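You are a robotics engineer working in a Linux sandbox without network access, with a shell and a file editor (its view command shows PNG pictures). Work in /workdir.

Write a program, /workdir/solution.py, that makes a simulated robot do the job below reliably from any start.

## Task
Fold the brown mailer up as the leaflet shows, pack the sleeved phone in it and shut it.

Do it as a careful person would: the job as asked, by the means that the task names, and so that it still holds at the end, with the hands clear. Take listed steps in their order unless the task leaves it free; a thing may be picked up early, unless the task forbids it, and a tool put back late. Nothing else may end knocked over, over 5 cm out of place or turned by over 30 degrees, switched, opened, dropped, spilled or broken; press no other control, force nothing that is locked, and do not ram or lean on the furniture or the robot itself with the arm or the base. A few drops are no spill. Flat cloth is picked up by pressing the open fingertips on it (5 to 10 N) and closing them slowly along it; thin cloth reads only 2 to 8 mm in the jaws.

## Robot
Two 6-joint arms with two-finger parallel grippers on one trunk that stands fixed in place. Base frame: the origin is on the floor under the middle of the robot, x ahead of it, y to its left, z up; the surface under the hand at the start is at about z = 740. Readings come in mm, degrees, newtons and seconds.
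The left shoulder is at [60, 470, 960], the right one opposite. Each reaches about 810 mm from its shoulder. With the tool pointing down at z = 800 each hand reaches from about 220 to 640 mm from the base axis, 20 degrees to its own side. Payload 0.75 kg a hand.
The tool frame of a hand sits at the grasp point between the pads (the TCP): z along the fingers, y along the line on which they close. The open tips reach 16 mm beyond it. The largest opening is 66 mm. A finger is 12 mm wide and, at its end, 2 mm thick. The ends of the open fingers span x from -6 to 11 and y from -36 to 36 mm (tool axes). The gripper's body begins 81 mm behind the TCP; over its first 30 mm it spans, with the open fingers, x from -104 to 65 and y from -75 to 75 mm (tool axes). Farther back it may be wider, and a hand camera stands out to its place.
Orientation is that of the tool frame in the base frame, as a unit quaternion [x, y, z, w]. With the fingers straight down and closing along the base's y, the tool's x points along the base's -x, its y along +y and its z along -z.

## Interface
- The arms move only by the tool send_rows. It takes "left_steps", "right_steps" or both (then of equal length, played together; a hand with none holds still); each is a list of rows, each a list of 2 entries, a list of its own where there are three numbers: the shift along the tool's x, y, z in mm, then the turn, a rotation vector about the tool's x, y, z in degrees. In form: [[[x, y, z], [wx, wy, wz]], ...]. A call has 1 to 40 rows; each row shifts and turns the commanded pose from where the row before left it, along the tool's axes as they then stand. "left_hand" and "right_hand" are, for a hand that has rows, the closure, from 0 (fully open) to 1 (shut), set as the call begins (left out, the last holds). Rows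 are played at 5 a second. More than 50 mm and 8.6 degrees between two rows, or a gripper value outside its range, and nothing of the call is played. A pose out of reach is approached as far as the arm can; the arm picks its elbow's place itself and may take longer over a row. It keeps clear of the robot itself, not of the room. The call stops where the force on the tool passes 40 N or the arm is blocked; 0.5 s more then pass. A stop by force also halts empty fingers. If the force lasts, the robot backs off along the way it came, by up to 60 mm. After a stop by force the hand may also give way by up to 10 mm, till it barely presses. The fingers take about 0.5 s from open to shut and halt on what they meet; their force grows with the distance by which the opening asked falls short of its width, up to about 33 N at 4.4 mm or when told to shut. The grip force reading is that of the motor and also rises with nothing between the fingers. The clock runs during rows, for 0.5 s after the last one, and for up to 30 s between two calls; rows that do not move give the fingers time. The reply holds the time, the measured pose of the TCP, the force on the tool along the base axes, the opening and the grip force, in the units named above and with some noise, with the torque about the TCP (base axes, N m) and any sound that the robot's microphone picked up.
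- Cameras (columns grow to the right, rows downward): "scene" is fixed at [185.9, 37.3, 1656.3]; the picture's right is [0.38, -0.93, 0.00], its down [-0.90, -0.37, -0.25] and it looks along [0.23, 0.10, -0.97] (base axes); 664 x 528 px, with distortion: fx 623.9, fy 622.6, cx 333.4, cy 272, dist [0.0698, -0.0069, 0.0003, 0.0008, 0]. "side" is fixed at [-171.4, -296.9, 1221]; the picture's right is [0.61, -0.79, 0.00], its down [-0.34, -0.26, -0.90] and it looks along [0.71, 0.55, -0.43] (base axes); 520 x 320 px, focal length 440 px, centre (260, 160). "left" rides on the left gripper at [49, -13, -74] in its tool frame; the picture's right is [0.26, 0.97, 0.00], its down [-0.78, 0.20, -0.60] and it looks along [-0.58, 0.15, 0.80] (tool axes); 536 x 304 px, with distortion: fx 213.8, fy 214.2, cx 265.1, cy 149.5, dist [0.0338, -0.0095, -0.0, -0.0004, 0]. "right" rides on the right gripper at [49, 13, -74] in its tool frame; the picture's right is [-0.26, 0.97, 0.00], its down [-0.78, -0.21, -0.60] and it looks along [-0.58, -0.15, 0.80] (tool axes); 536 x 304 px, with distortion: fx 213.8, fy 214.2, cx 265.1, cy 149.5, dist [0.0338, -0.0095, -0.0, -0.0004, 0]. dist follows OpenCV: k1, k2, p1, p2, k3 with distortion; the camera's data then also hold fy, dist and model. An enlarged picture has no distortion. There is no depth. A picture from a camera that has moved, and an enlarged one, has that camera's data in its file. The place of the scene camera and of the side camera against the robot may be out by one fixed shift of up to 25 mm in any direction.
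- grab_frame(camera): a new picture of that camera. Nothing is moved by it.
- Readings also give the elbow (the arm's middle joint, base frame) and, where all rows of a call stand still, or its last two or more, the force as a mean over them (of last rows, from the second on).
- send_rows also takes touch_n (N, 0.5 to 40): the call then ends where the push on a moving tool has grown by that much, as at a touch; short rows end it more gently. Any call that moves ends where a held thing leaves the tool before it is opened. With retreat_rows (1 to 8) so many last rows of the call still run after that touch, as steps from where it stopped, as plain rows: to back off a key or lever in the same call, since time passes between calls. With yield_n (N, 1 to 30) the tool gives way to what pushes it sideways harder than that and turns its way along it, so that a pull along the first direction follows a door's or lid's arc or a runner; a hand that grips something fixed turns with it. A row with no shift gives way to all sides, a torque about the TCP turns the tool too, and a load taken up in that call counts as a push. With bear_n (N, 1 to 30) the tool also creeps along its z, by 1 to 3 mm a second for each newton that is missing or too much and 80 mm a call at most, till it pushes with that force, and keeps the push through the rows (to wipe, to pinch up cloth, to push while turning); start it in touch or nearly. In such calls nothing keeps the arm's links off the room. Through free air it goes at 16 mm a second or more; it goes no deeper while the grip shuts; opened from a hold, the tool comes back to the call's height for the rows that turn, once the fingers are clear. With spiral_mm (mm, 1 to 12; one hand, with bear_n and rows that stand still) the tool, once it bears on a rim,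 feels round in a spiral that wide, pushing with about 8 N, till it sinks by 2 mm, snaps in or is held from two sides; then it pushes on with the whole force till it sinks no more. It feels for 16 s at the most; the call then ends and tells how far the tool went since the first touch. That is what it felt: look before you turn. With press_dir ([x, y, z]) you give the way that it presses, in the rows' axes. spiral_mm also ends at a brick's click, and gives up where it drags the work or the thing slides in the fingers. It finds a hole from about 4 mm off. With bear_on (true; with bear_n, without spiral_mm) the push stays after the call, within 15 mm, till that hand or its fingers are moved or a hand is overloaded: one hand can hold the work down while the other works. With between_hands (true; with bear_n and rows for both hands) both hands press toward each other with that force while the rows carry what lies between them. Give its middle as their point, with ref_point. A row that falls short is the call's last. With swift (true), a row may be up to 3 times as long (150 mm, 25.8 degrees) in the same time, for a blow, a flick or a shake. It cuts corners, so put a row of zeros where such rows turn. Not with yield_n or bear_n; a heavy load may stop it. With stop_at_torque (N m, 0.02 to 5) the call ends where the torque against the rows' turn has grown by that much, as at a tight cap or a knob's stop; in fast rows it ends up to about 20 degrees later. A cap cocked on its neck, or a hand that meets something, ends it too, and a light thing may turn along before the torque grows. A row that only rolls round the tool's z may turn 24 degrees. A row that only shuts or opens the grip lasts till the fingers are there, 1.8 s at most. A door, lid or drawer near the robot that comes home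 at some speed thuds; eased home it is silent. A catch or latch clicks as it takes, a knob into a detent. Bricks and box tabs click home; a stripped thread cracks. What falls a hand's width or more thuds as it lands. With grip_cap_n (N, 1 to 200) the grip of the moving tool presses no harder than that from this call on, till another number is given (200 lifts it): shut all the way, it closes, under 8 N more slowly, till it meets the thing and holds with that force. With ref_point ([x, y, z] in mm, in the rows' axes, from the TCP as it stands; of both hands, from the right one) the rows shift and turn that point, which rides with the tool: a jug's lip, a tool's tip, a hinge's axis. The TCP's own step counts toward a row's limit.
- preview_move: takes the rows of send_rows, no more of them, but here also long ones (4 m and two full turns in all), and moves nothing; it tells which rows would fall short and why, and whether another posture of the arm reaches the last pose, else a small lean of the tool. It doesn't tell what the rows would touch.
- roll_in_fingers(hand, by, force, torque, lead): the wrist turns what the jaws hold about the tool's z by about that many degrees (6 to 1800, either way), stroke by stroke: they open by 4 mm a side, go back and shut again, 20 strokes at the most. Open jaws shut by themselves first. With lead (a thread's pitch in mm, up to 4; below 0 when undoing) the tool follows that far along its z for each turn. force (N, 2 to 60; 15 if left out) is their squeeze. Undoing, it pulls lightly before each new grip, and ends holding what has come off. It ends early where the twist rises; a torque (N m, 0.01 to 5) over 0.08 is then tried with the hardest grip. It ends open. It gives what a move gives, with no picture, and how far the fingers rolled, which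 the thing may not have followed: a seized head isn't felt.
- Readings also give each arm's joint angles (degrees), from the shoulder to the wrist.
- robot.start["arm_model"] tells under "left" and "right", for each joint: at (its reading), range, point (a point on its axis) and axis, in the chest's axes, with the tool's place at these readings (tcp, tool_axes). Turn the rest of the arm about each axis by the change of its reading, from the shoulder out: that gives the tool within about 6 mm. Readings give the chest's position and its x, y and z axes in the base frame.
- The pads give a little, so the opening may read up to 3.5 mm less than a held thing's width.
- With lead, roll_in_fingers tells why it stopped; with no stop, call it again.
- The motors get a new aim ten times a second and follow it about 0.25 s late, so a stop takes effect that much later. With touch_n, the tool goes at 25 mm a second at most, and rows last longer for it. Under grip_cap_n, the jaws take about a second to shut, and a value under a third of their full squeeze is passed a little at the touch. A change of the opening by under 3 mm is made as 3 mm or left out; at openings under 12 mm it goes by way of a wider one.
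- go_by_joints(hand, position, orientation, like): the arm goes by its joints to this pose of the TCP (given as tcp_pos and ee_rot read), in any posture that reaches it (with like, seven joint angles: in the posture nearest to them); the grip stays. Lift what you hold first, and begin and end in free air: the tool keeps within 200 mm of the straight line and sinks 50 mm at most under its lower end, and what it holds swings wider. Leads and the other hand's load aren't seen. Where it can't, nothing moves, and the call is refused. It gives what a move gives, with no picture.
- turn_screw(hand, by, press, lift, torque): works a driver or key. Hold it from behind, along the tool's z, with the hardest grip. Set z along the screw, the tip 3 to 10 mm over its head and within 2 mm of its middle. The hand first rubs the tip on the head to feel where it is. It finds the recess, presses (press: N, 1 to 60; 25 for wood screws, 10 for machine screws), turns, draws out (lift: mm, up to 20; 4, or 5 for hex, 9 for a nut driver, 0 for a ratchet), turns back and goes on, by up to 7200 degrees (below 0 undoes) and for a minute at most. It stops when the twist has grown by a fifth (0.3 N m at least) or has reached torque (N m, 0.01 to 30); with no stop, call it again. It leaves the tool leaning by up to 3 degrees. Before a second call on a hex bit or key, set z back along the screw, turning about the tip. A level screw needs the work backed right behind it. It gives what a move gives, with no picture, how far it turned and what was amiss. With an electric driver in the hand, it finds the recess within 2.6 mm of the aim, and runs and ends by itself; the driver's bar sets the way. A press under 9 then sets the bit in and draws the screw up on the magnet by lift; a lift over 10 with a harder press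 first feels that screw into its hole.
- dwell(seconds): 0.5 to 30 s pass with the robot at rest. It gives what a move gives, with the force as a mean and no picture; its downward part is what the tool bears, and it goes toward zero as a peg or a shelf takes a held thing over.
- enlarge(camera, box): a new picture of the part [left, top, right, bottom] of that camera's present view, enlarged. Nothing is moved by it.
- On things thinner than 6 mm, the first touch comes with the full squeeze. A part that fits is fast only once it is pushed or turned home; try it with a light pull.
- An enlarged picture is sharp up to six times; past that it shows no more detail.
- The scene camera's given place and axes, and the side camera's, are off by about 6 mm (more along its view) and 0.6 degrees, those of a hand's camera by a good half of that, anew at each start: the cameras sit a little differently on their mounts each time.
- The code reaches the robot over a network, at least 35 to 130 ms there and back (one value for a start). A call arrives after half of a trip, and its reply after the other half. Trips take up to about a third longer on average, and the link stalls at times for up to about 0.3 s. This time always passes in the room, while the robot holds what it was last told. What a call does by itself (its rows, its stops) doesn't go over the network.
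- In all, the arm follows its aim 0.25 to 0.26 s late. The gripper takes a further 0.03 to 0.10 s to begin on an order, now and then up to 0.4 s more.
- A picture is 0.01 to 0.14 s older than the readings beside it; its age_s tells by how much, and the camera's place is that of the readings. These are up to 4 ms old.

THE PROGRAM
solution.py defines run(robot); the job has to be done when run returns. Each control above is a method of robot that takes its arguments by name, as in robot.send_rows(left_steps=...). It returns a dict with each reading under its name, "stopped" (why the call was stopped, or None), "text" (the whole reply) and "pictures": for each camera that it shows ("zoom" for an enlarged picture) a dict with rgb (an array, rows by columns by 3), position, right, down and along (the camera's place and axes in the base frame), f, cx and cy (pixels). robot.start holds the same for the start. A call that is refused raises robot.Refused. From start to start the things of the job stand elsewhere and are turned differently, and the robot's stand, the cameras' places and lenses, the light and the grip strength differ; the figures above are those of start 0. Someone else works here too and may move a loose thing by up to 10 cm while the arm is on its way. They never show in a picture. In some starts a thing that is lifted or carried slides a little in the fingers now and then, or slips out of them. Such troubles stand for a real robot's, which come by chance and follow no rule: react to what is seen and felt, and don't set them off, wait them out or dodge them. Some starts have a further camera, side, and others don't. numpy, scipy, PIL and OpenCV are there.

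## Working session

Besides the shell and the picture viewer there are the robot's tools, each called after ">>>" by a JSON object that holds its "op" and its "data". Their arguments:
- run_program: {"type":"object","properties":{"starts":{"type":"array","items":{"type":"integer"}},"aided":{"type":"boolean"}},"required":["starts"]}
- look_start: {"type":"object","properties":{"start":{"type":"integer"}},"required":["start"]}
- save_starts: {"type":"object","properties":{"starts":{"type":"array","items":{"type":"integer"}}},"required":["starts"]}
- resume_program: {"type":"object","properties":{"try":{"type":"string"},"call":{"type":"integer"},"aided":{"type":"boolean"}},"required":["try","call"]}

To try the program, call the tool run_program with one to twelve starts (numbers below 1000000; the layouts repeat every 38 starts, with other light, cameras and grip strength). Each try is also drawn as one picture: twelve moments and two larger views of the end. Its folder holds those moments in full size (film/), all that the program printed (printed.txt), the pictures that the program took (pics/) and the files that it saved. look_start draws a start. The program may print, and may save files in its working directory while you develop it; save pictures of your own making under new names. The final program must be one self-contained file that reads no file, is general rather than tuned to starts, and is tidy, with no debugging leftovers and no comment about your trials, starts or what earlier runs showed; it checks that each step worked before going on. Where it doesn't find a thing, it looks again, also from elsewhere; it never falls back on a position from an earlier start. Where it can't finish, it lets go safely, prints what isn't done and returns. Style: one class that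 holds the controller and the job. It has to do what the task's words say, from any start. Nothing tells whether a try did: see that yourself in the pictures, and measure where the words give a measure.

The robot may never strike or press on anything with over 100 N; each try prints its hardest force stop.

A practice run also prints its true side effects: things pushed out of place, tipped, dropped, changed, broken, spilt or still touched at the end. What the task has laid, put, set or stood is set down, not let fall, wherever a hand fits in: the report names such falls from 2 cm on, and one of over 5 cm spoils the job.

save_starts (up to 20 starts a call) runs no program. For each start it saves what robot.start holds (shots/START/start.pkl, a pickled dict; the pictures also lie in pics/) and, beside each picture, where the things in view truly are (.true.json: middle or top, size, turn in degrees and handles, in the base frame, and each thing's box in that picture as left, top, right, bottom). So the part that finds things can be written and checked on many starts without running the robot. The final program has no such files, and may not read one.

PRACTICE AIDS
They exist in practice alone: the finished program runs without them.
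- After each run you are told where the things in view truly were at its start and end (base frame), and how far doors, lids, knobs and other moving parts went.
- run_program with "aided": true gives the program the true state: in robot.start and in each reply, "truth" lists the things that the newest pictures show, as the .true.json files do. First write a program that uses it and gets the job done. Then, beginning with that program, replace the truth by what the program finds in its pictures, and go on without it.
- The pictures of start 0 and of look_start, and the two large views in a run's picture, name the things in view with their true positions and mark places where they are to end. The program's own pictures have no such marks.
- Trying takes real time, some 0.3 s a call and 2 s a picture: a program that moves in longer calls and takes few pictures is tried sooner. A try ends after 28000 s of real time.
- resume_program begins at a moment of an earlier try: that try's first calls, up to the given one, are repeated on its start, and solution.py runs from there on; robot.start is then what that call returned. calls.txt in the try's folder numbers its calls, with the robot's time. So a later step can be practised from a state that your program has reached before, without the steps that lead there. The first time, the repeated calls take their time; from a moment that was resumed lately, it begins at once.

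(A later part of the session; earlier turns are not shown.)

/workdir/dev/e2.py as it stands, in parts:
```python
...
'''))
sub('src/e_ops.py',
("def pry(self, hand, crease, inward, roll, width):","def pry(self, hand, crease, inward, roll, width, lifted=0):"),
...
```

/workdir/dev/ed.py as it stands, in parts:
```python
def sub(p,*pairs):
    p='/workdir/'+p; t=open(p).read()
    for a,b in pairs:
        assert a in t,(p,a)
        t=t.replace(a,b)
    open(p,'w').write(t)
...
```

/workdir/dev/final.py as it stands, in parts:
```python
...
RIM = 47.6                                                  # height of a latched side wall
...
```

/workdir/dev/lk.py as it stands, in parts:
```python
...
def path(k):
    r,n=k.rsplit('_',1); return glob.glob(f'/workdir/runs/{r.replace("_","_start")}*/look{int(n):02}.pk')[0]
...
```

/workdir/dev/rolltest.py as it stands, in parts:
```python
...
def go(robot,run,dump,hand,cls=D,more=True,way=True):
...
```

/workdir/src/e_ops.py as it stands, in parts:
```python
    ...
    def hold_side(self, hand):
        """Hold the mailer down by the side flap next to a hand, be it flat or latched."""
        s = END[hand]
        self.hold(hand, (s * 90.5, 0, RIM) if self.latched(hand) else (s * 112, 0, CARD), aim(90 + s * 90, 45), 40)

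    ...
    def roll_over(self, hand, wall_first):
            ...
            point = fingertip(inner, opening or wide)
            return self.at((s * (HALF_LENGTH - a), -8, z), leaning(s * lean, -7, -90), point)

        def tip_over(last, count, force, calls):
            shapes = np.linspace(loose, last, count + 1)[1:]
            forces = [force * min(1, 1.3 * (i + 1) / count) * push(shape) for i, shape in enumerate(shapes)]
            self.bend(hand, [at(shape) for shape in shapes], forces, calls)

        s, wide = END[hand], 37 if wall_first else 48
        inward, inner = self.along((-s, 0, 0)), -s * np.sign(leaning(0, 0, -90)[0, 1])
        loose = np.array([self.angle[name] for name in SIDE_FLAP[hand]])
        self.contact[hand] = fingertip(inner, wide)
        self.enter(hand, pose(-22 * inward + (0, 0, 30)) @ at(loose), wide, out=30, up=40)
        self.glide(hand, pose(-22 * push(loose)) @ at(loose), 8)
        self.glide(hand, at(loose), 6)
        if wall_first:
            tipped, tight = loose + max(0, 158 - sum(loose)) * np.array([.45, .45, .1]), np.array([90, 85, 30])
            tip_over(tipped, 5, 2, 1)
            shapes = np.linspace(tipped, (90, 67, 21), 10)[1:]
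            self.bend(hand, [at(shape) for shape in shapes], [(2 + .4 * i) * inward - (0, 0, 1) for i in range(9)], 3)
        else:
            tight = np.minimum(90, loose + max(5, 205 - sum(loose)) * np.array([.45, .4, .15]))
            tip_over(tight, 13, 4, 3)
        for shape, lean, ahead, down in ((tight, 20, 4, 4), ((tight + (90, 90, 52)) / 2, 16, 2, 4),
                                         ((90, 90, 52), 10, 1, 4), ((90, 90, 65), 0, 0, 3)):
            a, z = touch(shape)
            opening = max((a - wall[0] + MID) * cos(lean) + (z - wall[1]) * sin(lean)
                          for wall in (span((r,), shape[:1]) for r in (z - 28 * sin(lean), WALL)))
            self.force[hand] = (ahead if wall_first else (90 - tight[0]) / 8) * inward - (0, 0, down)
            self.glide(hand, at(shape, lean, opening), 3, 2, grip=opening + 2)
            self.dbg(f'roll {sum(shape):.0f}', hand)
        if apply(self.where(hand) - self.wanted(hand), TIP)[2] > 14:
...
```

>>> {"op": "resume_program", "data": {"try": "140_start330", "call": 786, "aided": true}}

```text
start 330: the program ran to its end; ended at 1692 s after 41 calls; force stops 0; side effects: rb tray was pushed out of place; return box left side is still touched; return box left inner is still touched; return box right roll is still touched; picture: runs/148_start330/film.png
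truly, at the start (base frame, mm): brown mailer middle [388.0, 97.0, 741.0], turned 25.0 degrees; sleeved phone middle [386.0, -246.0, 756.0], turned -109.0 degrees; brown mailer inside top [386.0, 100.0, 743.0], turned 25.0 degrees; blue parts tray middle [386.0, -246.0, 745.0], turned -109.0 degrees; brown mailer left front ear middle [317.0, -19.0, 741.0], turned to -0.0 degrees (shut 90.0, open 0.0); brown mailer front wall middle [420.0, 28.0, 741.0], turned to 0.0 degrees (shut 90.0, open 0.0); brown mailer left outer wall middle [282.0, 48.0, 741.0], turned to 0.0 degrees (shut 90.0, open 0.0); brown mailer left wall top middle [259.0, 37.0, 741.0], turned to 0.0 degrees (shut 90.0, open 0.0); brown mailer lid middle [324.0, 234.0, 741.0], turned to -0.0 degrees (shut 90.0, open 0.0); brown mailer back wall middle [355.0, 166.0, 741.0], turned to -0.0 degrees (shut 90.0, open 0.0); brown mailer left inner wall middle [236.0, 27.0, 741.0], turned to 0.0 degrees (shut 90.0, open 0.0); brown mailer right lid wing middle [412.0, 277.0, 741.0], turned to 0.0 degrees (shut 90.0, open 0.0); brown mailer right back ear middle [459.0, 212.0, 741.0], turned to 0.0 degrees (shut 90.0, open 0.0); brown mailer tuck flap middle [294.0, 299.0, 741.0], turned to -0.0 degrees (shut 90.0, open 0.0); brown mailer right front ear middle [522.0, 76.0, 741.0], turned to -0.0 degrees (shut 90.0, open 0.0); brown mailer left lid wing middle [234.0, 195.0, 741.0], turned to 0.0 degrees (shut 90.0, open 0.0)
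truly, at the end (base frame, mm): brown mailer middle [353.0, -20.0, 741.0], turned -89.0 degrees; sleeved phone middle [386.0, -314.0, 756.0], turned -108.0 degrees; brown mailer inside top [357.0, -20.0, 743.0], turned -89.0 degrees; brown mailer right wall top middle [355.0, -111.0, 786.0], turned to 95.1 degrees (shut 90.0, open 0.0); brown mailer left wall top middle [352.0, 69.0, 787.0], turned to 75.1 degrees (shut 90.0, open 0.0); brown mailer left inner wall middle [352.0, 43.0, 786.0], turned to 20.0 degrees (shut 90.0, open 0.0); brown mailer right inner wall middle [354.0, -107.0, 764.0], turned to 84.4 degrees (shut 90.0, open 0.0); brown mailer right outer wall middle [355.0, -114.0, 764.0], turned to 89.4 degrees (shut 90.0, open 0.0); brown mailer left outer wall middle [352.0, 72.0, 764.0], turned to 91.0 degrees (shut 90.0, open 0.0); brown mailer right back ear middle [386.0, -110.0, 763.0], turned to 89.4 degrees (shut 90.0, open 0.0); brown mailer left front ear middle [320.0, 65.0, 763.0], turned to 100.9 degrees (shut 90.0, open 0.0); brown mailer left back ear middle [383.0, 65.0, 763.0], turned to 101.0 degrees (shut 90.0, open 0.0); brown mailer right lid wing middle [410.0, -117.0, 841.0], turned to 0.1 degrees (shut 90.0, open 0.0); brown mailer left lid wing middle [407.0, 78.0, 841.0], turned to 0.1 degrees (shut 90.0, open 0.0); brown mailer front wall middle [299.0, -21.0, 764.0], turned to 89.2 degrees (shut 90.0, open 0.0); brown mailer lid middle [408.0, -20.0, 839.0], turned to 0.0 degrees (shut 90.0, open 0.0)
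truly, parts that move: brown mailer left front ear turns from 90 (shut) to 0 (open) degrees: -0 at the start, -0 to 100.9 on the way, 100.9 at the end; brown mailer front wall turns from 90 (shut) to 0 (open) degrees: 0 at the start, 0 to 89.3 on the way, 89.2 at the end; brown mailer left outer wall turns from 90 (shut) to 0 (open) degrees: 0 at the start, 0 to 91 on the way, 91 at the end; brown mailer left wall top turns from 90 (shut) to 0 (open) degrees: 0 at the start, 0 to 77.2 on the way, 75.1 at the end; brown mailer lid turns from 90 (shut) to 0 (open) degrees: -0 at the start, -0 to -0 on the way, 0 at the end; brown mailer back wall turns from 90 (shut) to 0 (open) degrees: -0 at the start, -0 to 89.5 on the way, 89.5 at the end; brown mailer left inner wall turns from 90 (shut) to 0 (open) degrees: 0 at the start, 0 to 21 on the way, 20 at the end; brown mailer right lid wing turns from 90 (shut) to 0 (open) degrees: 0 at the start, 0 to 0.1 on the way, 0.1 at the end
start    a -220.2 z 208.2 e -0.5 -1.8 w 66.0 g 0.1 F  2.2  0.3 | 50.7 58.3 18.5 | ears 87.3 89.2 | fb 89.3 - 353.0 -12.0 -89.0 | h [ 287.7 -118.3  208.1]
start    a -220.1 z 208.1 e -0.4 -1.9 w 66.0 g 0.0 F  1.3  0.4 | 50.7 - 18.5 | ears 87.3 89.2 | fb 89.3 89.5 353.0 -12.0 -89.0 | h [89.8  0.7 46.2]
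bend     a  8.7 z 56.1 e -0.9 -2.4 w 37.0 g 0.0 F  5.5  3.6 | 62.9 77.2 21.0 | ears 87.3 89.2 | fb 89.3 89.5 353.0 -12.0 -89.0 | h [89.4  1.4 46.3]
bend     a 18.8 z 57.8 e  1.1  0.5 w 37.0 g 0.1 F  5.5  2.4 | 70.4 73.4 20.6 | ears 87.8 89.2 | fb - - 353.0 -12.0 -89.0 | h [89.3  1.4 46.2]
bend     a 28.0 z 60.6 e  3.2  5.8 w 37.0 g 0.0 F  6.8  8.0 | 82.8 61.5 19.1 | ears 88.9 89.2 | fb 89.3 - 353.0 -12.0 -89.0 | h [89.2  1.5 46.2]
bend     a 35.5 z 61.6 e  4.6 13.9 w 37.3 g 2.2 F 14.5 17.9 | 90.7 58.6 18.6 | ears 94.6 94.6 | fb 89.3 - 354.0 -13.0 -89.0 | h [89.2  1.5 46.1]
roll 205 a 38.9 z 60.7 e  5.9 22.7 w 37.0 g 0.2 F 14.8 24.5 | 90.9 58.5 18.5 | ears 98.7 98.8 | fb 89.2 - 353.0 -17.0 -89.0 | h [89.8  0.5 43.3]
roll 218 a 38.8 z 57.5 e  8.2 26.1 w 34.0 g 0.3 F 14.9 28.5 | 90.9 58.6 18.5 | ears 98.7 98.7 | fb 89.2 - 353.0 -19.0 -89.0 | h [90.6  0.3 42.3]
roll 232 a 37.2 z 53.1 e  8.8 30.2 w 31.0 g 0.6 F 13.4 30.3 | 91.0 65.1 18.8 | ears 100.5 100.6 | fb 89.2 - 353.0 -19.0 -89.0 | h [90.7  0.4 42.3]
roll 245 a 35.8 z 47.7 e 11.1 32.5 w 27.4 g 1.1 F 10.7 30.5 | 91.0 75.1 20.0 | ears 100.9 101.0 | fb 89.2 - 353.0 -20.0 -89.0 | h [90.9  0.4 41.4]
the flap has jammed on the ears
clicks 0
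```

```bash
cd /workdir/dev; PYTHONPATH=. python3 - <<'E'
from ed import *
sub('src/e_ops.py',("37 if wall_first else 48","39 if wall_first else 48"),
("max(0, 158 - sum(loose)) * np.array([.45, .45, .1]), np.array([90, 85, 30])","max(0, 170 - sum(loose)) * np.array([.4, .5, .1]), np.array([90, 85, 30])"),
("tip_over(tipped, 5, 2, 1)","tip_over(tipped, 8, 3.5, 2)"),
("np.linspace(tipped, (90, 67, 21), 10)[1:]","np.linspace(tipped, (90, 76, 22), 10)[1:]"),
("[(2 + .4 * i) * inward - (0, 0, 1) for i in range(9)]","[(1 + .3 * i) * inward - (0, 0, 4) for i in range(9)]"),
("((tight, 20, 4, 4), ((tight + (90, 90, 52)) / 2, 16, 2, 4),","((tight, 20, 3, 4), ((tight + (90, 90, 52)) / 2, 16, 2, 4),"))
E
cat > ../solution.py <<'E'
import sys; sys.path.insert(0,'/workdir/dev')
from rolltest import *
def run(robot): go(robot,'140_start330','l29','left')
E
```

```text
(no output)
```

>>> {"op": "resume_program", "data": {"try": "140_start330", "call": 786, "aided": true}}

```text
start 330: the program ran to its end; ended at 1730 s after 67 calls; force stops 0; side effects: rb tray was pushed out of place; return box right roll is still touched; picture: runs/149_start330/film.png
truly, at the start (base frame, mm): brown mailer middle [388.0, 97.0, 741.0], turned 25.0 degrees; sleeved phone middle [386.0, -246.0, 756.0], turned -109.0 degrees; brown mailer inside top [386.0, 100.0, 743.0], turned 25.0 degrees; blue parts tray middle [386.0, -246.0, 745.0], turned -109.0 degrees; brown mailer left front ear middle [317.0, -19.0, 741.0], turned to -0.0 degrees (shut 90.0, open 0.0); brown mailer front wall middle [420.0, 28.0, 741.0], turned to 0.0 degrees (shut 90.0, open 0.0); brown mailer left outer wall middle [282.0, 48.0, 741.0], turned to 0.0 degrees (shut 90.0, open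 0.0); brown mailer left wall top middle [259.0, 37.0, 741.0], turned to 0.0 degrees (shut 90.0, open 0.0); brown mailer lid middle [324.0, 234.0, 741.0], turned to -0.0 degrees (shut 90.0, open 0.0); brown mailer back wall middle [355.0, 166.0, 741.0], turned to -0.0 degrees (shut 90.0, open 0.0); brown mailer left inner wall middle [236.0, 27.0, 741.0], turned to 0.0 degrees (shut 90.0, open 0.0); brown mailer right lid wing middle [412.0, 277.0, 741.0], turned to 0.0 degrees (shut 90.0, open 0.0); brown mailer right back ear middle [459.0, 212.0, 741.0], turned to 0.0 degrees (shut 90.0, open 0.0); brown mailer tuck flap middle [294.0, 299.0, 741.0], turned to -0.0 degrees (shut 90.0, open 0.0); brown mailer right front ear middle [522.0, 76.0, 741.0], turned to -0.0 degrees (shut 90.0, open 0.0); brown mailer left lid wing middle [234.0, 195.0, 741.0], turned to 0.0 degrees (shut 90.0, open 0.0)
truly, at the end (base frame, mm): brown mailer middle [353.0, -17.0, 742.0], turned -89.0 degrees; sleeved phone middle [386.0, -314.0, 756.0], turned -108.0 degrees; brown mailer inside top [357.0, -17.0, 743.0], turned -89.0 degrees; brown mailer right wall top middle [354.0, -108.0, 786.0], turned to 94.9 degrees (shut 90.0, open 0.0); brown mailer right inner wall middle [354.0, -104.0, 764.0], turned to 84.2 degrees (shut 90.0, open 0.0); brown mailer right outer wall middle [355.0, -111.0, 764.0], turned to 89.4 degrees (shut 90.0, open 0.0); brown mailer right front ear middle [323.0, -108.0, 763.0], turned to 89.4 degrees (shut 90.0, open 0.0); brown mailer right back ear middle [385.0, -107.0, 763.0], turned to 89.4 degrees (shut 90.0, open 0.0); brown mailer right lid wing middle [409.0, -114.0, 841.0], turned to 0.1 degrees (shut 90.0, open 0.0); brown mailer front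 wall middle [298.0, -19.0, 764.0], turned to 89.4 degrees (shut 90.0, open 0.0); brown mailer back wall middle [407.0, -16.0, 764.0], turned to 89.6 degrees (shut 90.0, open 0.0); brown mailer lid middle [407.0, -16.0, 839.0], turned to 0.0 degrees (shut 90.0, open 0.0); brown mailer tuck flap middle [402.0, -17.0, 909.0], turned to 19.3 degrees (shut 90.0, open 0.0); brown mailer left inner wall middle [351.0, 69.0, 765.0], turned to 95.7 degrees (shut 90.0, open 0.0); brown mailer left wall top middle [351.0, 73.0, 787.0], turned to 83.3 degrees (shut 90.0, open 0.0); brown mailer left front ear middle [320.0, 72.0, 763.0], turned to 89.4 degrees (shut 90.0, open 0.0)
truly, parts that move: brown mailer left front ear turns from 90 (shut) to 0 (open) degrees: -0 at the start, -0 to 89.8 on the way, 89.4 at the end; brown mailer front wall turns from 90 (shut) to 0 (open) degrees: 0 at the start, 0 to 89.4 on the way, 89.4 at the end; brown mailer left outer wall turns from 90 (shut) to 0 (open) degrees: 0 at the start, 0 to 90.4 on the way, 89.4 at the end; brown mailer left wall top turns from 90 (shut) to 0 (open) degrees: 0 at the start, 0 to 98.7 on the way, 83.3 at the end; brown mailer lid turns from 90 (shut) to 0 (open) degrees: -0 at the start, -0 to -0 on the way, 0 at the end; brown mailer back wall turns from 90 (shut) to 0 (open) degrees: -0 at the start, -0 to 89.6 on the way, 89.6 at the end; brown mailer left inner wall turns from 90 (shut) to 0 (open) degrees: 0 at the start, 0 to 108.4 on the way, 95.7 at the end; brown mailer right lid wing turns from 90 (shut) to 0 (open) degrees: 0 at the start, 0 to 0.1 on the way, 0.1 at the end
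start    a -220.2 z 208.2 e -0.5 -1.8 w 66.0 g 0.1 F  2.2  0.3 | 50.7 58.3 18.5 | ears 87.3 89.2 | fb 89.3 - 353.0 -12.0 -89.0 | h [ 287.7 -118.3  208.1]
start    a -220.1 z 208.1 e -0.4 -1.9 w 66.0 g 0.0 F  1.3  0.4 | 50.7 - 18.5 | ears 87.3 89.2 | fb 89.3 89.5 353.0 -12.0 -89.0 | h [89.  -0.6 46.1]
bend     a  2.9 z 59.9 e -0.8 -0.7 w 38.9 g 0.0 F  5.5  2.9 | 59.6 71.5 19.8 | ears 87.3 89.2 | fb 89.3 89.5 353.0 -12.0 -89.0 | h [88.8  0.3 46.3]
bend     a 12.9 z 49.1 e -2.3 -4.7 w 38.9 g 0.4 F  5.6  2.6 | 65.7 86.8 23.3 | ears 87.4 89.2 | fb - - 353.0 -12.0 -89.0 | h [88.7  0.4 46.3]
bend     a 18.6 z 47.8 e -2.7 -3.7 w 38.9 g 0.0 F  5.4  3.0 | 71.0 86.9 23.3 | ears 87.8 89.2 | fb 89.3 - 353.0 -12.0 -89.0 | h [88.7  0.4 46.3]
bend     a 27.9 z 47.6 e -1.6 -3.9 w 38.9 g 0.1 F  5.8  2.0 | 78.7 82.5 22.7 | ears 88.5 89.2 | fb 89.3 - 353.0 -12.0 -89.0 | h [88.6  0.5 46.3]
bend     a 35.2 z 45.5 e -0.0 -3.7 w 38.9 g 0.5 F  6.0  2.2 | 84.4 80.6 23.2 | ears 89.0 89.2 | fb 89.3 - 354.0 -16.0 -89.0 | h [89.4 -0.4 43.3]
roll 205 a 33.9 z 36.6 e  1.1 -0.6 w 36.0 g 0.5 F  5.5  3.8 | 84.9 91.2 27.3 | ears 89.1 89.1 | fb 89.3 - 354.0 -16.0 -89.0 | h [89.3 -0.4 43.3]
roll 218 a 31.9 z 29.4 e  1.4 -1.2 w 33.3 g 1.0 F  4.3  2.3 | 87.5 96.2 34.1 | ears 89.3 89.3 | fb 89.3 - 354.0 -16.0 -89.0 | h [89.3 -0.4 43.3]
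roll 232 a 28.6 z 20.5 e  0.3 -1.6 w 30.4 g 1.4 F  4.8  3.2 | 88.2 98.7 47.3 | ears 89.3 89.4 | fb 89.3 - 354.0 -16.0 -89.0 | h [89.4 -0.4 43.3]
roll 245 a 25.1 z 12.6 e  0.6 -1.8 w 27.1 g 1.2 F  4.2  4.5 | 88.6 98.7 59.0 | ears 89.4 89.4 | fb 89.3 89.5 354.0 -16.0 -89.0 | h [89.4 -0.5 43.2]
rocked   a  7.0 z 14.7 e  3.1 -1.3 w 9.6 g 16.7 F -11.2 -4.5 | 89.8 71.8 108.4 | ears 89.5 89.5 | fb 89.3 89.5 353.0 -16.0 -89.0 | h [89.4 -0.6 43.1]
HEARD click, click
pressed  a  6.5 z 48.9 e -0.7 -0.7 w 0.0 g 25.4 F -4.0 22.1 | 89.3 83.3 95.8 | ears 89.4 89.4 | fb 89.4 89.6 353.0 -17.0 -89.0 | h [89.3 -1.1 42.6]
clicks 2
```

```bash
cd /workdir/dev; PYTHONPATH=. python3 - <<'E'
from ed import *
sub('src/e_ops.py',("(s * 90.5, 0, RIM) if self.latched","(s * 92, 0, RIM) if self.latched"))
E
sed -i 's/def roll_over(s,h)/def roll_over(s,h,*a)/' dry.py 2>/dev/null; grep -n "roll_over\|def pry" dry.py t4.py; python3 build.py; (time timeout 200 python3 t4.py 2 "[33]") 2>&1 | tail -15 | cut -c1-220; python3 -m pyflakes ../solution.py 2>&1 | head; awk 'length>120' ../solution.py | wc -l; grep -c "dbg\|dump" ../solution.py; rm -rf ../src_150; cp -r ../src ../src_150; cp ../solution.py final_150.py
```

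```text
1924 lines; long: 0
raise the left side wall         body 0 l:Lwing | tab 33 l: | slab 50 l: | leaf 120 r: | lee 11 l:j6 | hands 46 l: t 62
latch the left side wall         body 1 l:Lwing | tab 70 r: | slab 36 l: | leaf 162 l: | lee 11 l:j5 | hands 95 l: t 56
press the left side wall home    body 22 l:Lwing | tab 45 l: | slab 99 l: | leaf 155 l: | lee 24 l:j3 | hands 99 l: t 11
pack the phone                   body 3 r:lid | tab 98 r: | slab 82 r: | leaf 97 r: | lee 21 r:j2 | hands 99 r: t 29
bend the left wing               body 16 r:tuck | tab 108 l: | slab 103 l: | leaf 94 l: | lee 5 l:j6 | hands 62 l: t 46
bend the right wing              body 16 l:tuck | tab 108 r: | slab 125 l: | leaf 114 l: | lee 6 r:j6 | hands 62 r: t 46
bend the tuck flap               body 30 r: | tab 70 r: | slab 129 r: | leaf 142 r: | lee 24 r:j3 | hands 99 r: t 28
lower the lid                    body 14 r:tuck | tab 70 l: | slab 85 l: | leaf 111 r: | lee 19 l:j5 | hands 43 l: t 38
shut the lid                     body 8 l:lid | tab 71 l: | slab 47 r: | leaf 70 l: | lee 20 r:j5 | hands 14 r: t 21
slide the mailer aside           body 30 l: | tab 128 l: | slab 128 l: | leaf 98 l: | lee 22 l:j2 | hands 99 l: t 14
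slide the tray back              body 30 r: | tab 83 r: | slab 98 r: | leaf 111 r: | lee 12 r:j5 | hands 99 r: t 15

real	0m32.807s
user	0m32.725s
sys	0m0.136s
python3.13: No module named pyflakes
0
0
```

>>> {"op": "run_program", "data": {"starts": [341,342,343,344,345,346,347,348,349,350,368,375]}}

```text
start 341: the program ran to its end; ended at 2170 s after 1060 calls; force stops 0; side effects: none; picture: runs/150_start341/film.png
truly, at the start (base frame, mm): brown mailer middle [362.0, 266.0, 741.0], turned -83.0 degrees; sleeved phone middle [325.0, -47.0, 756.0], turned -78.0 degrees; brown mailer inside top [366.0, 267.0, 743.0], turned -83.0 degrees; blue parts tray middle [325.0, -47.0, 745.0], turned -78.0 degrees; brown mailer right front ear middle [302.0, 144.0, 741.0], turned to -0.0 degrees (shut 90.0, open 0.0); brown mailer right inner wall middle [384.0, 101.0, 741.0], turned to 0.0 degrees (shut 90.0, open 0.0); brown mailer right wall top middle [380.0, 126.0, 741.0], turned to 0.0 degrees (shut 90.0, open 0.0); brown mailer right outer wall middle [377.0, 151.0, 741.0], turned to 0.0 degrees (shut 90.0, open 0.0); brown mailer left inner wall middle [340.0, 432.0, 741.0], turned to 0.0 degrees (shut 90.0, open 0.0); brown mailer left wall top middle [343.0, 407.0, 741.0], turned to 0.0 degrees (shut 90.0, open 0.0); brown mailer right back ear middle [451.0, 164.0, 741.0], turned to 0.0 degrees (shut 90.0, open 0.0); brown mailer left outer wall middle [347.0, 381.0, 741.0], turned to 0.0 degrees (shut 90.0, open 0.0); brown mailer front wall middle [286.0, 256.0, 741.0], turned to 0.0 degrees (shut 90.0, open 0.0); brown mailer left back ear middle [422.0, 388.0, 741.0], turned to 0.0 degrees (shut 90.0, open 0.0); brown mailer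 left front ear middle [272.0, 369.0, 741.0], turned to -0.0 degrees (shut 90.0, open 0.0); brown mailer left lid wing middle [501.0, 383.0, 741.0], turned to 0.0 degrees (shut 90.0, open 0.0)
truly, at the end (base frame, mm): brown mailer middle [377.0, 191.0, 741.0], turned -89.0 degrees; sleeved phone middle [386.0, 190.0, 755.0], turned 1.0 degrees; brown mailer inside top [381.0, 191.0, 743.0], turned -89.0 degrees; brown mailer left wall top middle [376.0, 281.0, 786.0], turned to 92.5 degrees (shut 90.0, open 0.0); brown mailer left front ear middle [345.0, 281.0, 763.0], turned to 89.4 degrees (shut 90.0, open 0.0); brown mailer left lid wing middle [376.0, 273.0, 768.0], turned to 90.5 degrees (shut 90.0, open 0.0); brown mailer left outer wall middle [376.0, 284.0, 764.0], turned to 89.4 degrees (shut 90.0, open 0.0); brown mailer left inner wall middle [376.0, 277.0, 764.0], turned to 86.6 degrees (shut 90.0, open 0.0); brown mailer front wall middle [323.0, 190.0, 764.0], turned to 89.4 degrees (shut 90.0, open 0.0); brown mailer tuck flap middle [326.0, 190.0, 763.0], turned to 87.9 degrees (shut 90.0, open 0.0); brown mailer lid middle [378.0, 191.0, 784.0], turned to 91.5 degrees (shut 90.0, open 0.0); brown mailer left back ear middle [406.0, 281.0, 762.0], turned to 89.5 degrees (shut 90.0, open 0.0); brown mailer back wall middle [431.0, 191.0, 764.0], turned to 91.0 degrees (shut 90.0, open 0.0); brown mailer right wall top middle [378.0, 101.0, 786.0], turned to 94.6 degrees (shut 90.0, open 0.0); brown mailer right front ear middle [347.0, 100.0, 763.0], turned to 89.4 degrees (shut 90.0, open 0.0); brown mailer right lid wing middle [378.0, 110.0, 768.0], turned to 93.5 degrees (shut 90.0, open 0.0)
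truly, parts that move: brown mailer right front ear turns from 90 (shut) to 0 (open) degrees: -0 at the start, -30.9 to 151.3 on the way, 89.4 at the end; brown mailer right inner wall turns from 90 (shut) to 0 (open) degrees: 0 at the start, -0.2 to 109.5 on the way, 84.5 at the end; brown mailer right wall top turns from 90 (shut) to 0 (open) degrees: 0 at the start, -0.3 to 98.5 on the way, 94.6 at the end; brown mailer right outer wall turns from 90 (shut) to 0 (open) degrees: 0 at the start, -0.3 to 90.6 on the way, 89.4 at the end; brown mailer left inner wall turns from 90 (shut) to 0 (open) degrees: 0 at the start, 0 to 109.5 on the way, 86.6 at the end; brown mailer left wall top turns from 90 (shut) to 0 (open) degrees: 0 at the start, -0.6 to 99.5 on the way, 92.5 at the end; brown mailer right back ear turns from 90 (shut) to 0 (open) degrees: 0 at the start, -52.8 to 142.9 on the way, 89.5 at the end; brown mailer left outer wall turns from 90 (shut) to 0 (open) degrees: 0 at the start, -0.2 to 90.6 on the way, 89.4 at the end
lay the blank ready: once more
lay the blank ready: once more
The phone is packed and the mailer is shut.

start 342: the program ran to its end; ended at 2239 s after 1102 calls; force stops 0; side effects: none; picture: runs/150_start342/film.png
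truly, at the start (base frame, mm): brown mailer middle [398.0, 207.0, 741.0], turned -39.0 degrees; sleeved phone middle [410.0, -92.0, 756.0], turned 116.0 degrees; brown mailer inside top [401.0, 211.0, 743.0], turned -39.0 degrees; blue parts tray middle [410.0, -92.0, 745.0], turned 116.0 degrees; brown mailer right front ear middle [440.0, 78.0, 741.0], turned to -0.0 degrees (shut 90.0, open 0.0); brown mailer front wall middle [351.0, 148.0, 741.0], turned to 0.0 degrees (shut 90.0, open 0.0); brown mailer right outer wall middle [489.0, 135.0, 741.0], turned to 0.0 degrees (shut 90.0, open 0.0); brown mailer right wall top middle [509.0, 119.0, 741.0], turned to 0.0 degrees (shut 90.0, open 0.0); brown mailer right inner wall middle [529.0, 103.0, 741.0], turned to 0.0 degrees (shut 90.0, open 0.0); brown mailer left back ear middle [356.0, 337.0, 741.0], turned to 0.0 degrees (shut 90.0, open 0.0); brown mailer left front ear middle [263.0, 219.0, 741.0], turned to -0.0 degrees (shut 90.0, open 0.0); brown mailer back wall middle [446.0, 267.0, 741.0], turned to -0.0 degrees (shut 90.0, open 0.0); brown mailer left lid wing middle [417.0, 388.0, 741.0], turned to 0.0 degrees (shut 90.0, open 0.0); brown mailer left outer wall middle [307.0, 280.0, 741.0], turned to 0.0 degrees (shut 90.0, open 0.0); brown mailer lid middle [492.0, 326.0, 741.0], turned to -0.0 degrees (shut 90.0, open 0.0); brown mailer left wall top middle [287.0, 296.0, 741.0], turned to 0.0 degrees (shut 90.0, open 0.0)
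truly, at the end (base frame, mm): brown mailer middle [368.0, 170.0, 741.0], turned -89.0 degrees; sleeved phone middle [379.0, 171.0, 755.0], turned -179.0 degrees; brown mailer inside top [372.0, 170.0, 743.0], turned -89.0 degrees; brown mailer left wall top middle [367.0, 260.0, 786.0], turned to 93.5 degrees (shut 90.0, open 0.0); brown mailer left front ear middle [336.0, 259.0, 763.0], turned to 89.4 degrees (shut 90.0, open 0.0); brown mailer left lid wing middle [366.0, 252.0, 768.0], turned to 88.9 degrees (shut 90.0, open 0.0); brown mailer left outer wall middle [367.0, 263.0, 764.0], turned to 89.4 degrees (shut 90.0, open 0.0); brown mailer left inner wall middle [367.0, 256.0, 764.0], turned to 85.6 degrees (shut 90.0, open 0.0); brown mailer front wall middle [314.0, 169.0, 764.0], turned to 89.3 degrees (shut 90.0, open 0.0); brown mailer tuck flap middle [317.0, 169.0, 763.0], turned to 87.9 degrees (shut 90.0, open 0.0); brown mailer lid middle [369.0, 170.0, 784.0], turned to 91.5 degrees (shut 90.0, open 0.0); brown mailer left back ear middle [397.0, 260.0, 762.0], turned to 89.5 degrees (shut 90.0, open 0.0); brown mailer back wall middle [422.0, 171.0, 764.0], turned to 91.0 degrees (shut 90.0, open 0.0); brown mailer right wall top middle [370.0, 79.0, 786.0], turned to 93.8 degrees (shut 90.0, open 0.0); brown mailer right front ear middle [339.0, 79.0, 763.0], turned to 89.4 degrees (shut 90.0, open 0.0); brown mailer right lid wing middle [369.0, 88.0, 768.0], turned to 92.0 degrees (shut 90.0, open 0.0)
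truly, parts that move: brown mailer right front ear turns from 90 (shut) to 0 (open) degrees: -0 at the start, -44.6 to 147.2 on the way, 89.4 at the end; brown mailer front wall turns from 90 (shut) to 0 (open) degrees: 0 at the start, -0.3 to 150.4 on the way, 89.3 at the end; brown mailer right outer wall turns from 90 (shut) to 0 (open) degrees: 0 at the start, -1.3 to 90.6 on the way, 89.4 at the end; brown mailer right wall top turns from 90 (shut) to 0 (open) degrees: 0 at the start, -2.4 to 99 on the way, 93.8 at the end; brown mailer right inner wall turns from 90 (shut) to 0 (open) degrees: 0 at the start, 0 to 108.8 on the way, 85.3 at the end; brown mailer left back ear turns from 90 (shut) to 0 (open) degrees: 0 at the start, -65.7 to 146.2 on the way, 89.5 at the end; brown mailer left front ear turns from 90 (shut) to 0 (open) degrees: -0 at the start, -44.6 to 149.3 on the way, 89.4 at the end; brown mailer back wall turns from 90 (shut) to 0 (open) degrees: -0 at the start, -0.2 to 158.3 on the way, 91 at the end
lay the blank ready: once more
lift the right side flap: once more
lift the left side flap: once more
The phone is packed and the mailer is shut.

start 343: the program ran to its end; ended at 2161 s after 1054 calls; force stops 0; side effects: none; picture: runs/150_start343/film.png
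truly, at the start (base frame, mm): brown mailer middle [375.0, 265.0, 741.0], turned 7.0 degrees; sleeved phone middle [420.0, 38.0, 756.0], turned -155.0 degrees; brown mailer inside top [375.0, 269.0, 743.0], turned 7.0 degrees; brown mailer lid middle [357.0, 416.0, 741.0], turned to -0.0 degrees (shut 90.0, open 0.0); brown mailer tuck flap middle [348.0, 486.0, 741.0], turned to -0.0 degrees (shut 90.0, open 0.0); brown mailer right lid wing middle [453.0, 430.0, 741.0], turned to 0.0 degrees (shut 90.0, open 0.0); brown mailer back wall middle [366.0, 342.0, 741.0], turned to -0.0 degrees (shut 90.0, open 0.0); brown mailer left lid wing middle [259.0, 405.0, 741.0], turned to 0.0 degrees (shut 90.0, open 0.0); brown mailer right back ear middle [478.0, 354.0, 741.0], turned to 0.0 degrees (shut 90.0, open 0.0); brown mailer left back ear middle [254.0, 326.0, 741.0], turned to 0.0 degrees (shut 90.0, open 0.0); brown mailer right outer wall middle [491.0, 280.0, 741.0], turned to 0.0 degrees (shut 90.0, open 0.0); brown mailer left outer wall middle [260.0, 251.0, 741.0], turned to 0.0 degrees (shut 90.0, open 0.0); brown mailer right wall top middle [516.0, 283.0, 741.0], turned to 0.0 degrees (shut 90.0, open 0.0); brown mailer left wall top middle [235.0, 248.0, 741.0], turned to 0.0 degrees (shut 90.0, open 0.0); brown mailer right inner wall middle [541.0, 286.0, 741.0], turned to 0.0 degrees (shut 90.0, open 0.0); keypad phone leaflet middle [724.0, -708.0, 1183.0], turned -90.0 degrees
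truly, at the end (base frame, mm): brown mailer middle [376.0, 308.0, 741.0], turned -89.0 degrees; sleeved phone middle [384.0, 307.0, 755.0], turned 176.0 degrees; brown mailer inside top [380.0, 308.0, 743.0], turned -89.0 degrees; brown mailer front wall middle [321.0, 307.0, 764.0], turned to 89.3 degrees (shut 90.0, open 0.0); brown mailer tuck flap middle [325.0, 307.0, 763.0], turned to 87.9 degrees (shut 90.0, open 0.0); brown mailer lid middle [376.0, 308.0, 784.0], turned to 91.5 degrees (shut 90.0, open 0.0); brown mailer right wall top middle [377.0, 218.0, 786.0], turned to 94.3 degrees (shut 90.0, open 0.0); brown mailer left wall top middle [374.0, 398.0, 786.0], turned to 93.6 degrees (shut 90.0, open 0.0); brown mailer right front ear middle [346.0, 217.0, 763.0], turned to 89.4 degrees (shut 90.0, open 0.0); brown mailer left front ear middle [343.0, 397.0, 763.0], turned to 89.4 degrees (shut 90.0, open 0.0); brown mailer right lid wing middle [377.0, 227.0, 768.0], turned to 94.2 degrees (shut 90.0, open 0.0); brown mailer left lid wing middle [374.0, 389.0, 768.0], turned to 91.9 degrees (shut 90.0, open 0.0); brown mailer right inner wall middle [377.0, 222.0, 764.0], turned to 84.8 degrees (shut 90.0, open 0.0); brown mailer left inner wall middle [374.0, 394.0, 764.0], turned to 85.5 degrees (shut 90.0, open 0.0); brown mailer right outer wall middle [378.0, 214.0, 764.0], turned to 89.4 degrees (shut 90.0, open 0.0); brown mailer left outer wall middle [374.0, 401.0, 764.0], turned to 89.4 degrees (shut 90.0, open 0.0)
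truly, parts that move: brown mailer lid turns from 90 (shut) to 0 (open) degrees: -0 at the start, -4.5 to 91.5 on the way, 91.5 at the end; brown mailer tuck flap turns from 90 (shut) to 0 (open) degrees: -0 at the start, -0 to 112.5 on the way, 87.9 at the end; brown mailer right lid wing turns from 90 (shut) to 0 (open) degrees: 0 at the start, 0 to 165.3 on the way, 94.2 at the end; brown mailer back wall turns from 90 (shut) to 0 (open) degrees: -0 at the start, -0.1 to 151 on the way, 91 at the end; brown mailer left lid wing turns from 90 (shut) to 0 (open) degrees: 0 at the start, 0 to 163.1 on the way, 91.9 at the end; brown mailer right back ear turns from 90 (shut) to 0 (open) degrees: 0 at the start, -40.2 to 146.4 on the way, 89.5 at the end; brown mailer left back ear turns from 90 (shut) to 0 (open) degrees: 0 at the start, -40.2 to 147.8 on the way, 89.5 at the end; brown mailer right outer wall turns from 90 (shut) to 0 (open) degrees: 0 at the start, -0.3 to 90.6 on the way, 89.4 at the end
lay the blank ready: once more
The phone is packed and the mailer is shut.

start 344: the program ran to its end; ended at 2464 s after 1236 calls; force stops 1, the hardest at 40 N; side effects: rb tray was pushed out of place; picture: runs/150_start344/film.png
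truly, at the start (base frame, mm): brown mailer middle [365.0, 69.0, 741.0], turned -28.0 degrees; sleeved phone middle [345.0, -152.0, 756.0], turned -124.0 degrees; brown mailer inside top [367.0, 72.0, 743.0], turned -28.0 degrees; brown mailer left back ear middle [301.0, 188.0, 741.0], turned to 0.0 degrees (shut 90.0, open 0.0); brown mailer left outer wall middle [263.0, 123.0, 741.0], turned to 0.0 degrees (shut 90.0, open 0.0); brown mailer front wall middle [330.0, 1.0, 741.0], turned to 0.0 degrees (shut 90.0, open 0.0); brown mailer left wall top middle [240.0, 135.0, 741.0], turned to 0.0 degrees (shut 90.0, open 0.0); blue parts tray middle [345.0, -152.0, 745.0], turned -124.0 degrees; brown mailer left lid wing middle [351.0, 250.0, 741.0], turned to 0.0 degrees (shut 90.0, open 0.0); brown mailer left inner wall middle [218.0, 147.0, 741.0], turned to 0.0 degrees (shut 90.0, open 0.0); brown mailer back wall middle [401.0, 137.0, 741.0], turned to -0.0 degrees (shut 90.0, open 0.0); brown mailer left front ear middle [230.0, 55.0, 741.0], turned to -0.0 degrees (shut 90.0, open 0.0); brown mailer lid middle [436.0, 203.0, 741.0], turned to -0.0 degrees (shut 90.0, open 0.0); brown mailer right front ear middle [430.0, -51.0, 741.0], turned to -0.0 degrees (shut 90.0, open 0.0); brown mailer tuck flap middle [470.0, 266.0, 741.0], turned to -0.0 degrees (shut 90.0, open 0.0); brown mailer right outer wall middle [468.0, 15.0, 741.0], turned to 0.0 degrees (shut 90.0, open 0.0)
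truly, at the end (base frame, mm): brown mailer middle [394.0, -11.0, 741.0], turned -87.0 degrees; sleeved phone middle [397.0, -10.0, 755.0], turned -178.0 degrees; brown mailer inside top [398.0, -10.0, 743.0], turned -87.0 degrees; blue parts tray middle [361.0, -330.0, 745.0], turned -124.0 degrees; brown mailer right lid wing middle [399.0, -92.0, 806.0], turned to 93.0 degrees (shut 90.0, open 0.0); brown mailer right front ear middle [369.0, -102.0, 762.0], turned to 89.5 degrees (shut 90.0, open 0.0); brown mailer right wall top middle [399.0, -101.0, 786.0], turned to 93.8 degrees (shut 90.0, open 0.0); brown mailer left lid wing middle [389.0, 72.0, 806.0], turned to 88.3 degrees (shut 90.0, open 0.0); brown mailer left wall top middle [389.0, 80.0, 786.0], turned to 93.2 degrees (shut 90.0, open 0.0); brown mailer left front ear middle [358.0, 78.0, 762.0], turned to 89.5 degrees (shut 90.0, open 0.0); brown mailer right outer wall middle [400.0, -104.0, 764.0], turned to 89.4 degrees (shut 90.0, open 0.0); brown mailer right inner wall middle [399.0, -97.0, 764.0], turned to 85.3 degrees (shut 90.0, open 0.0); brown mailer left outer wall middle [389.0, 83.0, 764.0], turned to 89.4 degrees (shut 90.0, open 0.0); brown mailer tuck flap middle [344.0, -14.0, 845.0], turned to 45.4 degrees (shut 90.0, open 0.0); brown mailer left inner wall middle [389.0, 76.0, 764.0], turned to 85.9 degrees (shut 90.0, open 0.0); brown mailer right back ear middle [430.0, -99.0, 762.0], turned to 89.5 degrees (shut 90.0, open 0.0)
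truly, parts that move: brown mailer left back ear turns from 90 (shut) to 0 (open) degrees: 0 at the start, -41.4 to 145.1 on the way, 89.5 at the end; brown mailer left outer wall turns from 90 (shut) to 0 (open) degrees: 0 at the start, -0.3 to 90.6 on the way, 89.4 at the end; brown mailer front wall turns from 90 (shut) to 0 (open) degrees: 0 at the start, -0.3 to 147.3 on the way, 90.8 at the end; brown mailer left wall top turns from 90 (shut) to 0 (open) degrees: 0 at the start, 0 to 99.5 on the way, 93.2 at the end; brown mailer left lid wing turns from 90 (shut) to 0 (open) degrees: 0 at the start, 0 to 158.1 on the way, 88.3 at the end; brown mailer left inner wall turns from 90 (shut) to 0 (open) degrees: 0 at the start, 0 to 109.3 on the way, 85.9 at the end; brown mailer back wall turns from 90 (shut) to 0 (open) degrees: -0 at the start, -0.2 to 151.3 on the way, 91.2 at the end; brown mailer left front ear turns from 90 (shut) to 0 (open) degrees: -0 at the start, -31.2 to 152 on the way, 89.5 at the end
latch the right side wall: stopped in row 2 (right hand): the force on the tool passed its limit at 40 N (the readings are from after the stop); the commanded pose is now the measured one
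shut the lid: once more
shut the lid: once more
shut the lid: once more
shut the lid: once more
shut the lid: once more
shut the lid: once more
shut the lid: once more
Gave up: could not shut the lid. Not done: shut the lid, put the tray back, see that the lid stays shut.

start 345: the program ran to its end; ended at 2131 s after 1065 calls; force stops 0; side effects: none; picture: runs/150_start345/film.png
truly, at the start (base frame, mm): brown mailer middle [461.0, 198.0, 741.0], turned -8.0 degrees; sleeved phone middle [462.0, -77.0, 756.0], turned 25.0 degrees; brown mailer inside top [462.0, 202.0, 743.0], turned -8.0 degrees; brown mailer left lid wing middle [385.0, 364.0, 741.0], turned to 0.0 degrees (shut 90.0, open 0.0); brown mailer tuck flap middle [492.0, 419.0, 741.0], turned to -0.0 degrees (shut 90.0, open 0.0); brown mailer lid middle [482.0, 348.0, 741.0], turned to -0.0 degrees (shut 90.0, open 0.0); brown mailer left back ear middle [359.0, 289.0, 741.0], turned to 0.0 degrees (shut 90.0, open 0.0); brown mailer back wall middle [472.0, 274.0, 741.0], turned to -0.0 degrees (shut 90.0, open 0.0); brown mailer right lid wing middle [579.0, 337.0, 741.0], turned to 0.0 degrees (shut 90.0, open 0.0); brown mailer left outer wall middle [346.0, 215.0, 741.0], turned to 0.0 degrees (shut 90.0, open 0.0); brown mailer left wall top middle [321.0, 218.0, 741.0], turned to 0.0 degrees (shut 90.0, open 0.0); brown mailer right back ear middle [583.0, 257.0, 741.0], turned to 0.0 degrees (shut 90.0, open 0.0); brown mailer left inner wall middle [295.0, 222.0, 741.0], turned to 0.0 degrees (shut 90.0, open 0.0); blue parts tray middle [462.0, -77.0, 745.0], turned 25.0 degrees; brown mailer right outer wall middle [576.0, 182.0, 741.0], turned to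 0.0 degrees (shut 90.0, open 0.0); brown mailer left front ear middle [339.0, 140.0, 741.0], turned to -0.0 degrees (shut 90.0, open 0.0)
truly, at the end (base frame, mm): brown mailer middle [371.0, 193.0, 741.0], turned -89.0 degrees; sleeved phone middle [377.0, 191.0, 755.0], turned 0.0 degrees; brown mailer inside top [375.0, 193.0, 743.0], turned -89.0 degrees; brown mailer left wall top middle [370.0, 283.0, 786.0], turned to 93.7 degrees (shut 90.0, open 0.0); brown mailer left front ear middle [339.0, 283.0, 763.0], turned to 89.4 degrees (shut 90.0, open 0.0); brown mailer left lid wing middle [369.0, 274.0, 768.0], turned to 92.6 degrees (shut 90.0, open 0.0); brown mailer left outer wall middle [370.0, 287.0, 764.0], turned to 89.4 degrees (shut 90.0, open 0.0); brown mailer left inner wall middle [370.0, 279.0, 764.0], turned to 85.3 degrees (shut 90.0, open 0.0); brown mailer front wall middle [317.0, 192.0, 764.0], turned to 89.3 degrees (shut 90.0, open 0.0); brown mailer tuck flap middle [320.0, 192.0, 763.0], turned to 88.0 degrees (shut 90.0, open 0.0); brown mailer lid middle [372.0, 193.0, 784.0], turned to 91.4 degrees (shut 90.0, open 0.0); brown mailer left back ear middle [400.0, 284.0, 762.0], turned to 89.5 degrees (shut 90.0, open 0.0); brown mailer back wall middle [425.0, 194.0, 764.0], turned to 91.1 degrees (shut 90.0, open 0.0); brown mailer right wall top middle [373.0, 103.0, 786.0], turned to 94.6 degrees (shut 90.0, open 0.0); brown mailer right front ear middle [341.0, 103.0, 763.0], turned to 89.4 degrees (shut 90.0, open 0.0); brown mailer right lid wing middle [372.0, 112.0, 768.0], turned to 95.1 degrees (shut 90.0, open 0.0)
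truly, parts that move: brown mailer left lid wing turns from 90 (shut) to 0 (open) degrees: 0 at the start, 0 to 162.8 on the way, 92.6 at the end; brown mailer tuck flap turns from 90 (shut) to 0 (open) degrees: -0 at the start, -0 to 115.2 on the way, 88 at the end; brown mailer lid turns from 90 (shut) to 0 (open) degrees: -0 at the start, -3.5 to 91.4 on the way, 91.4 at the end; brown mailer left back ear turns from 90 (shut) to 0 (open) degrees: 0 at the start, -58.4 to 146.7 on the way, 89.5 at the end; brown mailer back wall turns from 90 (shut) to 0 (open) degrees: -0 at the start, -0 to 156.1 on the way, 91.1 at the end; brown mailer right lid wing turns from 90 (shut) to 0 (open) degrees: 0 at the start, 0 to 165.3 on the way, 95.1 at the end; brown mailer left outer wall turns from 90 (shut) to 0 (open) degrees: 0 at the start, -0.3 to 90.6 on the way, 89.4 at the end; brown mailer left wall top turns from 90 (shut) to 0 (open) degrees: 0 at the start, -0.5 to 99.5 on the way, 93.7 at the end
lay the blank ready: once more
lay the blank ready: once more
lay the blank ready: once more
The phone is packed and the mailer is shut.

start 346: the program ran to its end; ended at 2127 s after 1019 calls; force stops 0; side effects: none; picture: runs/150_start346/film.png
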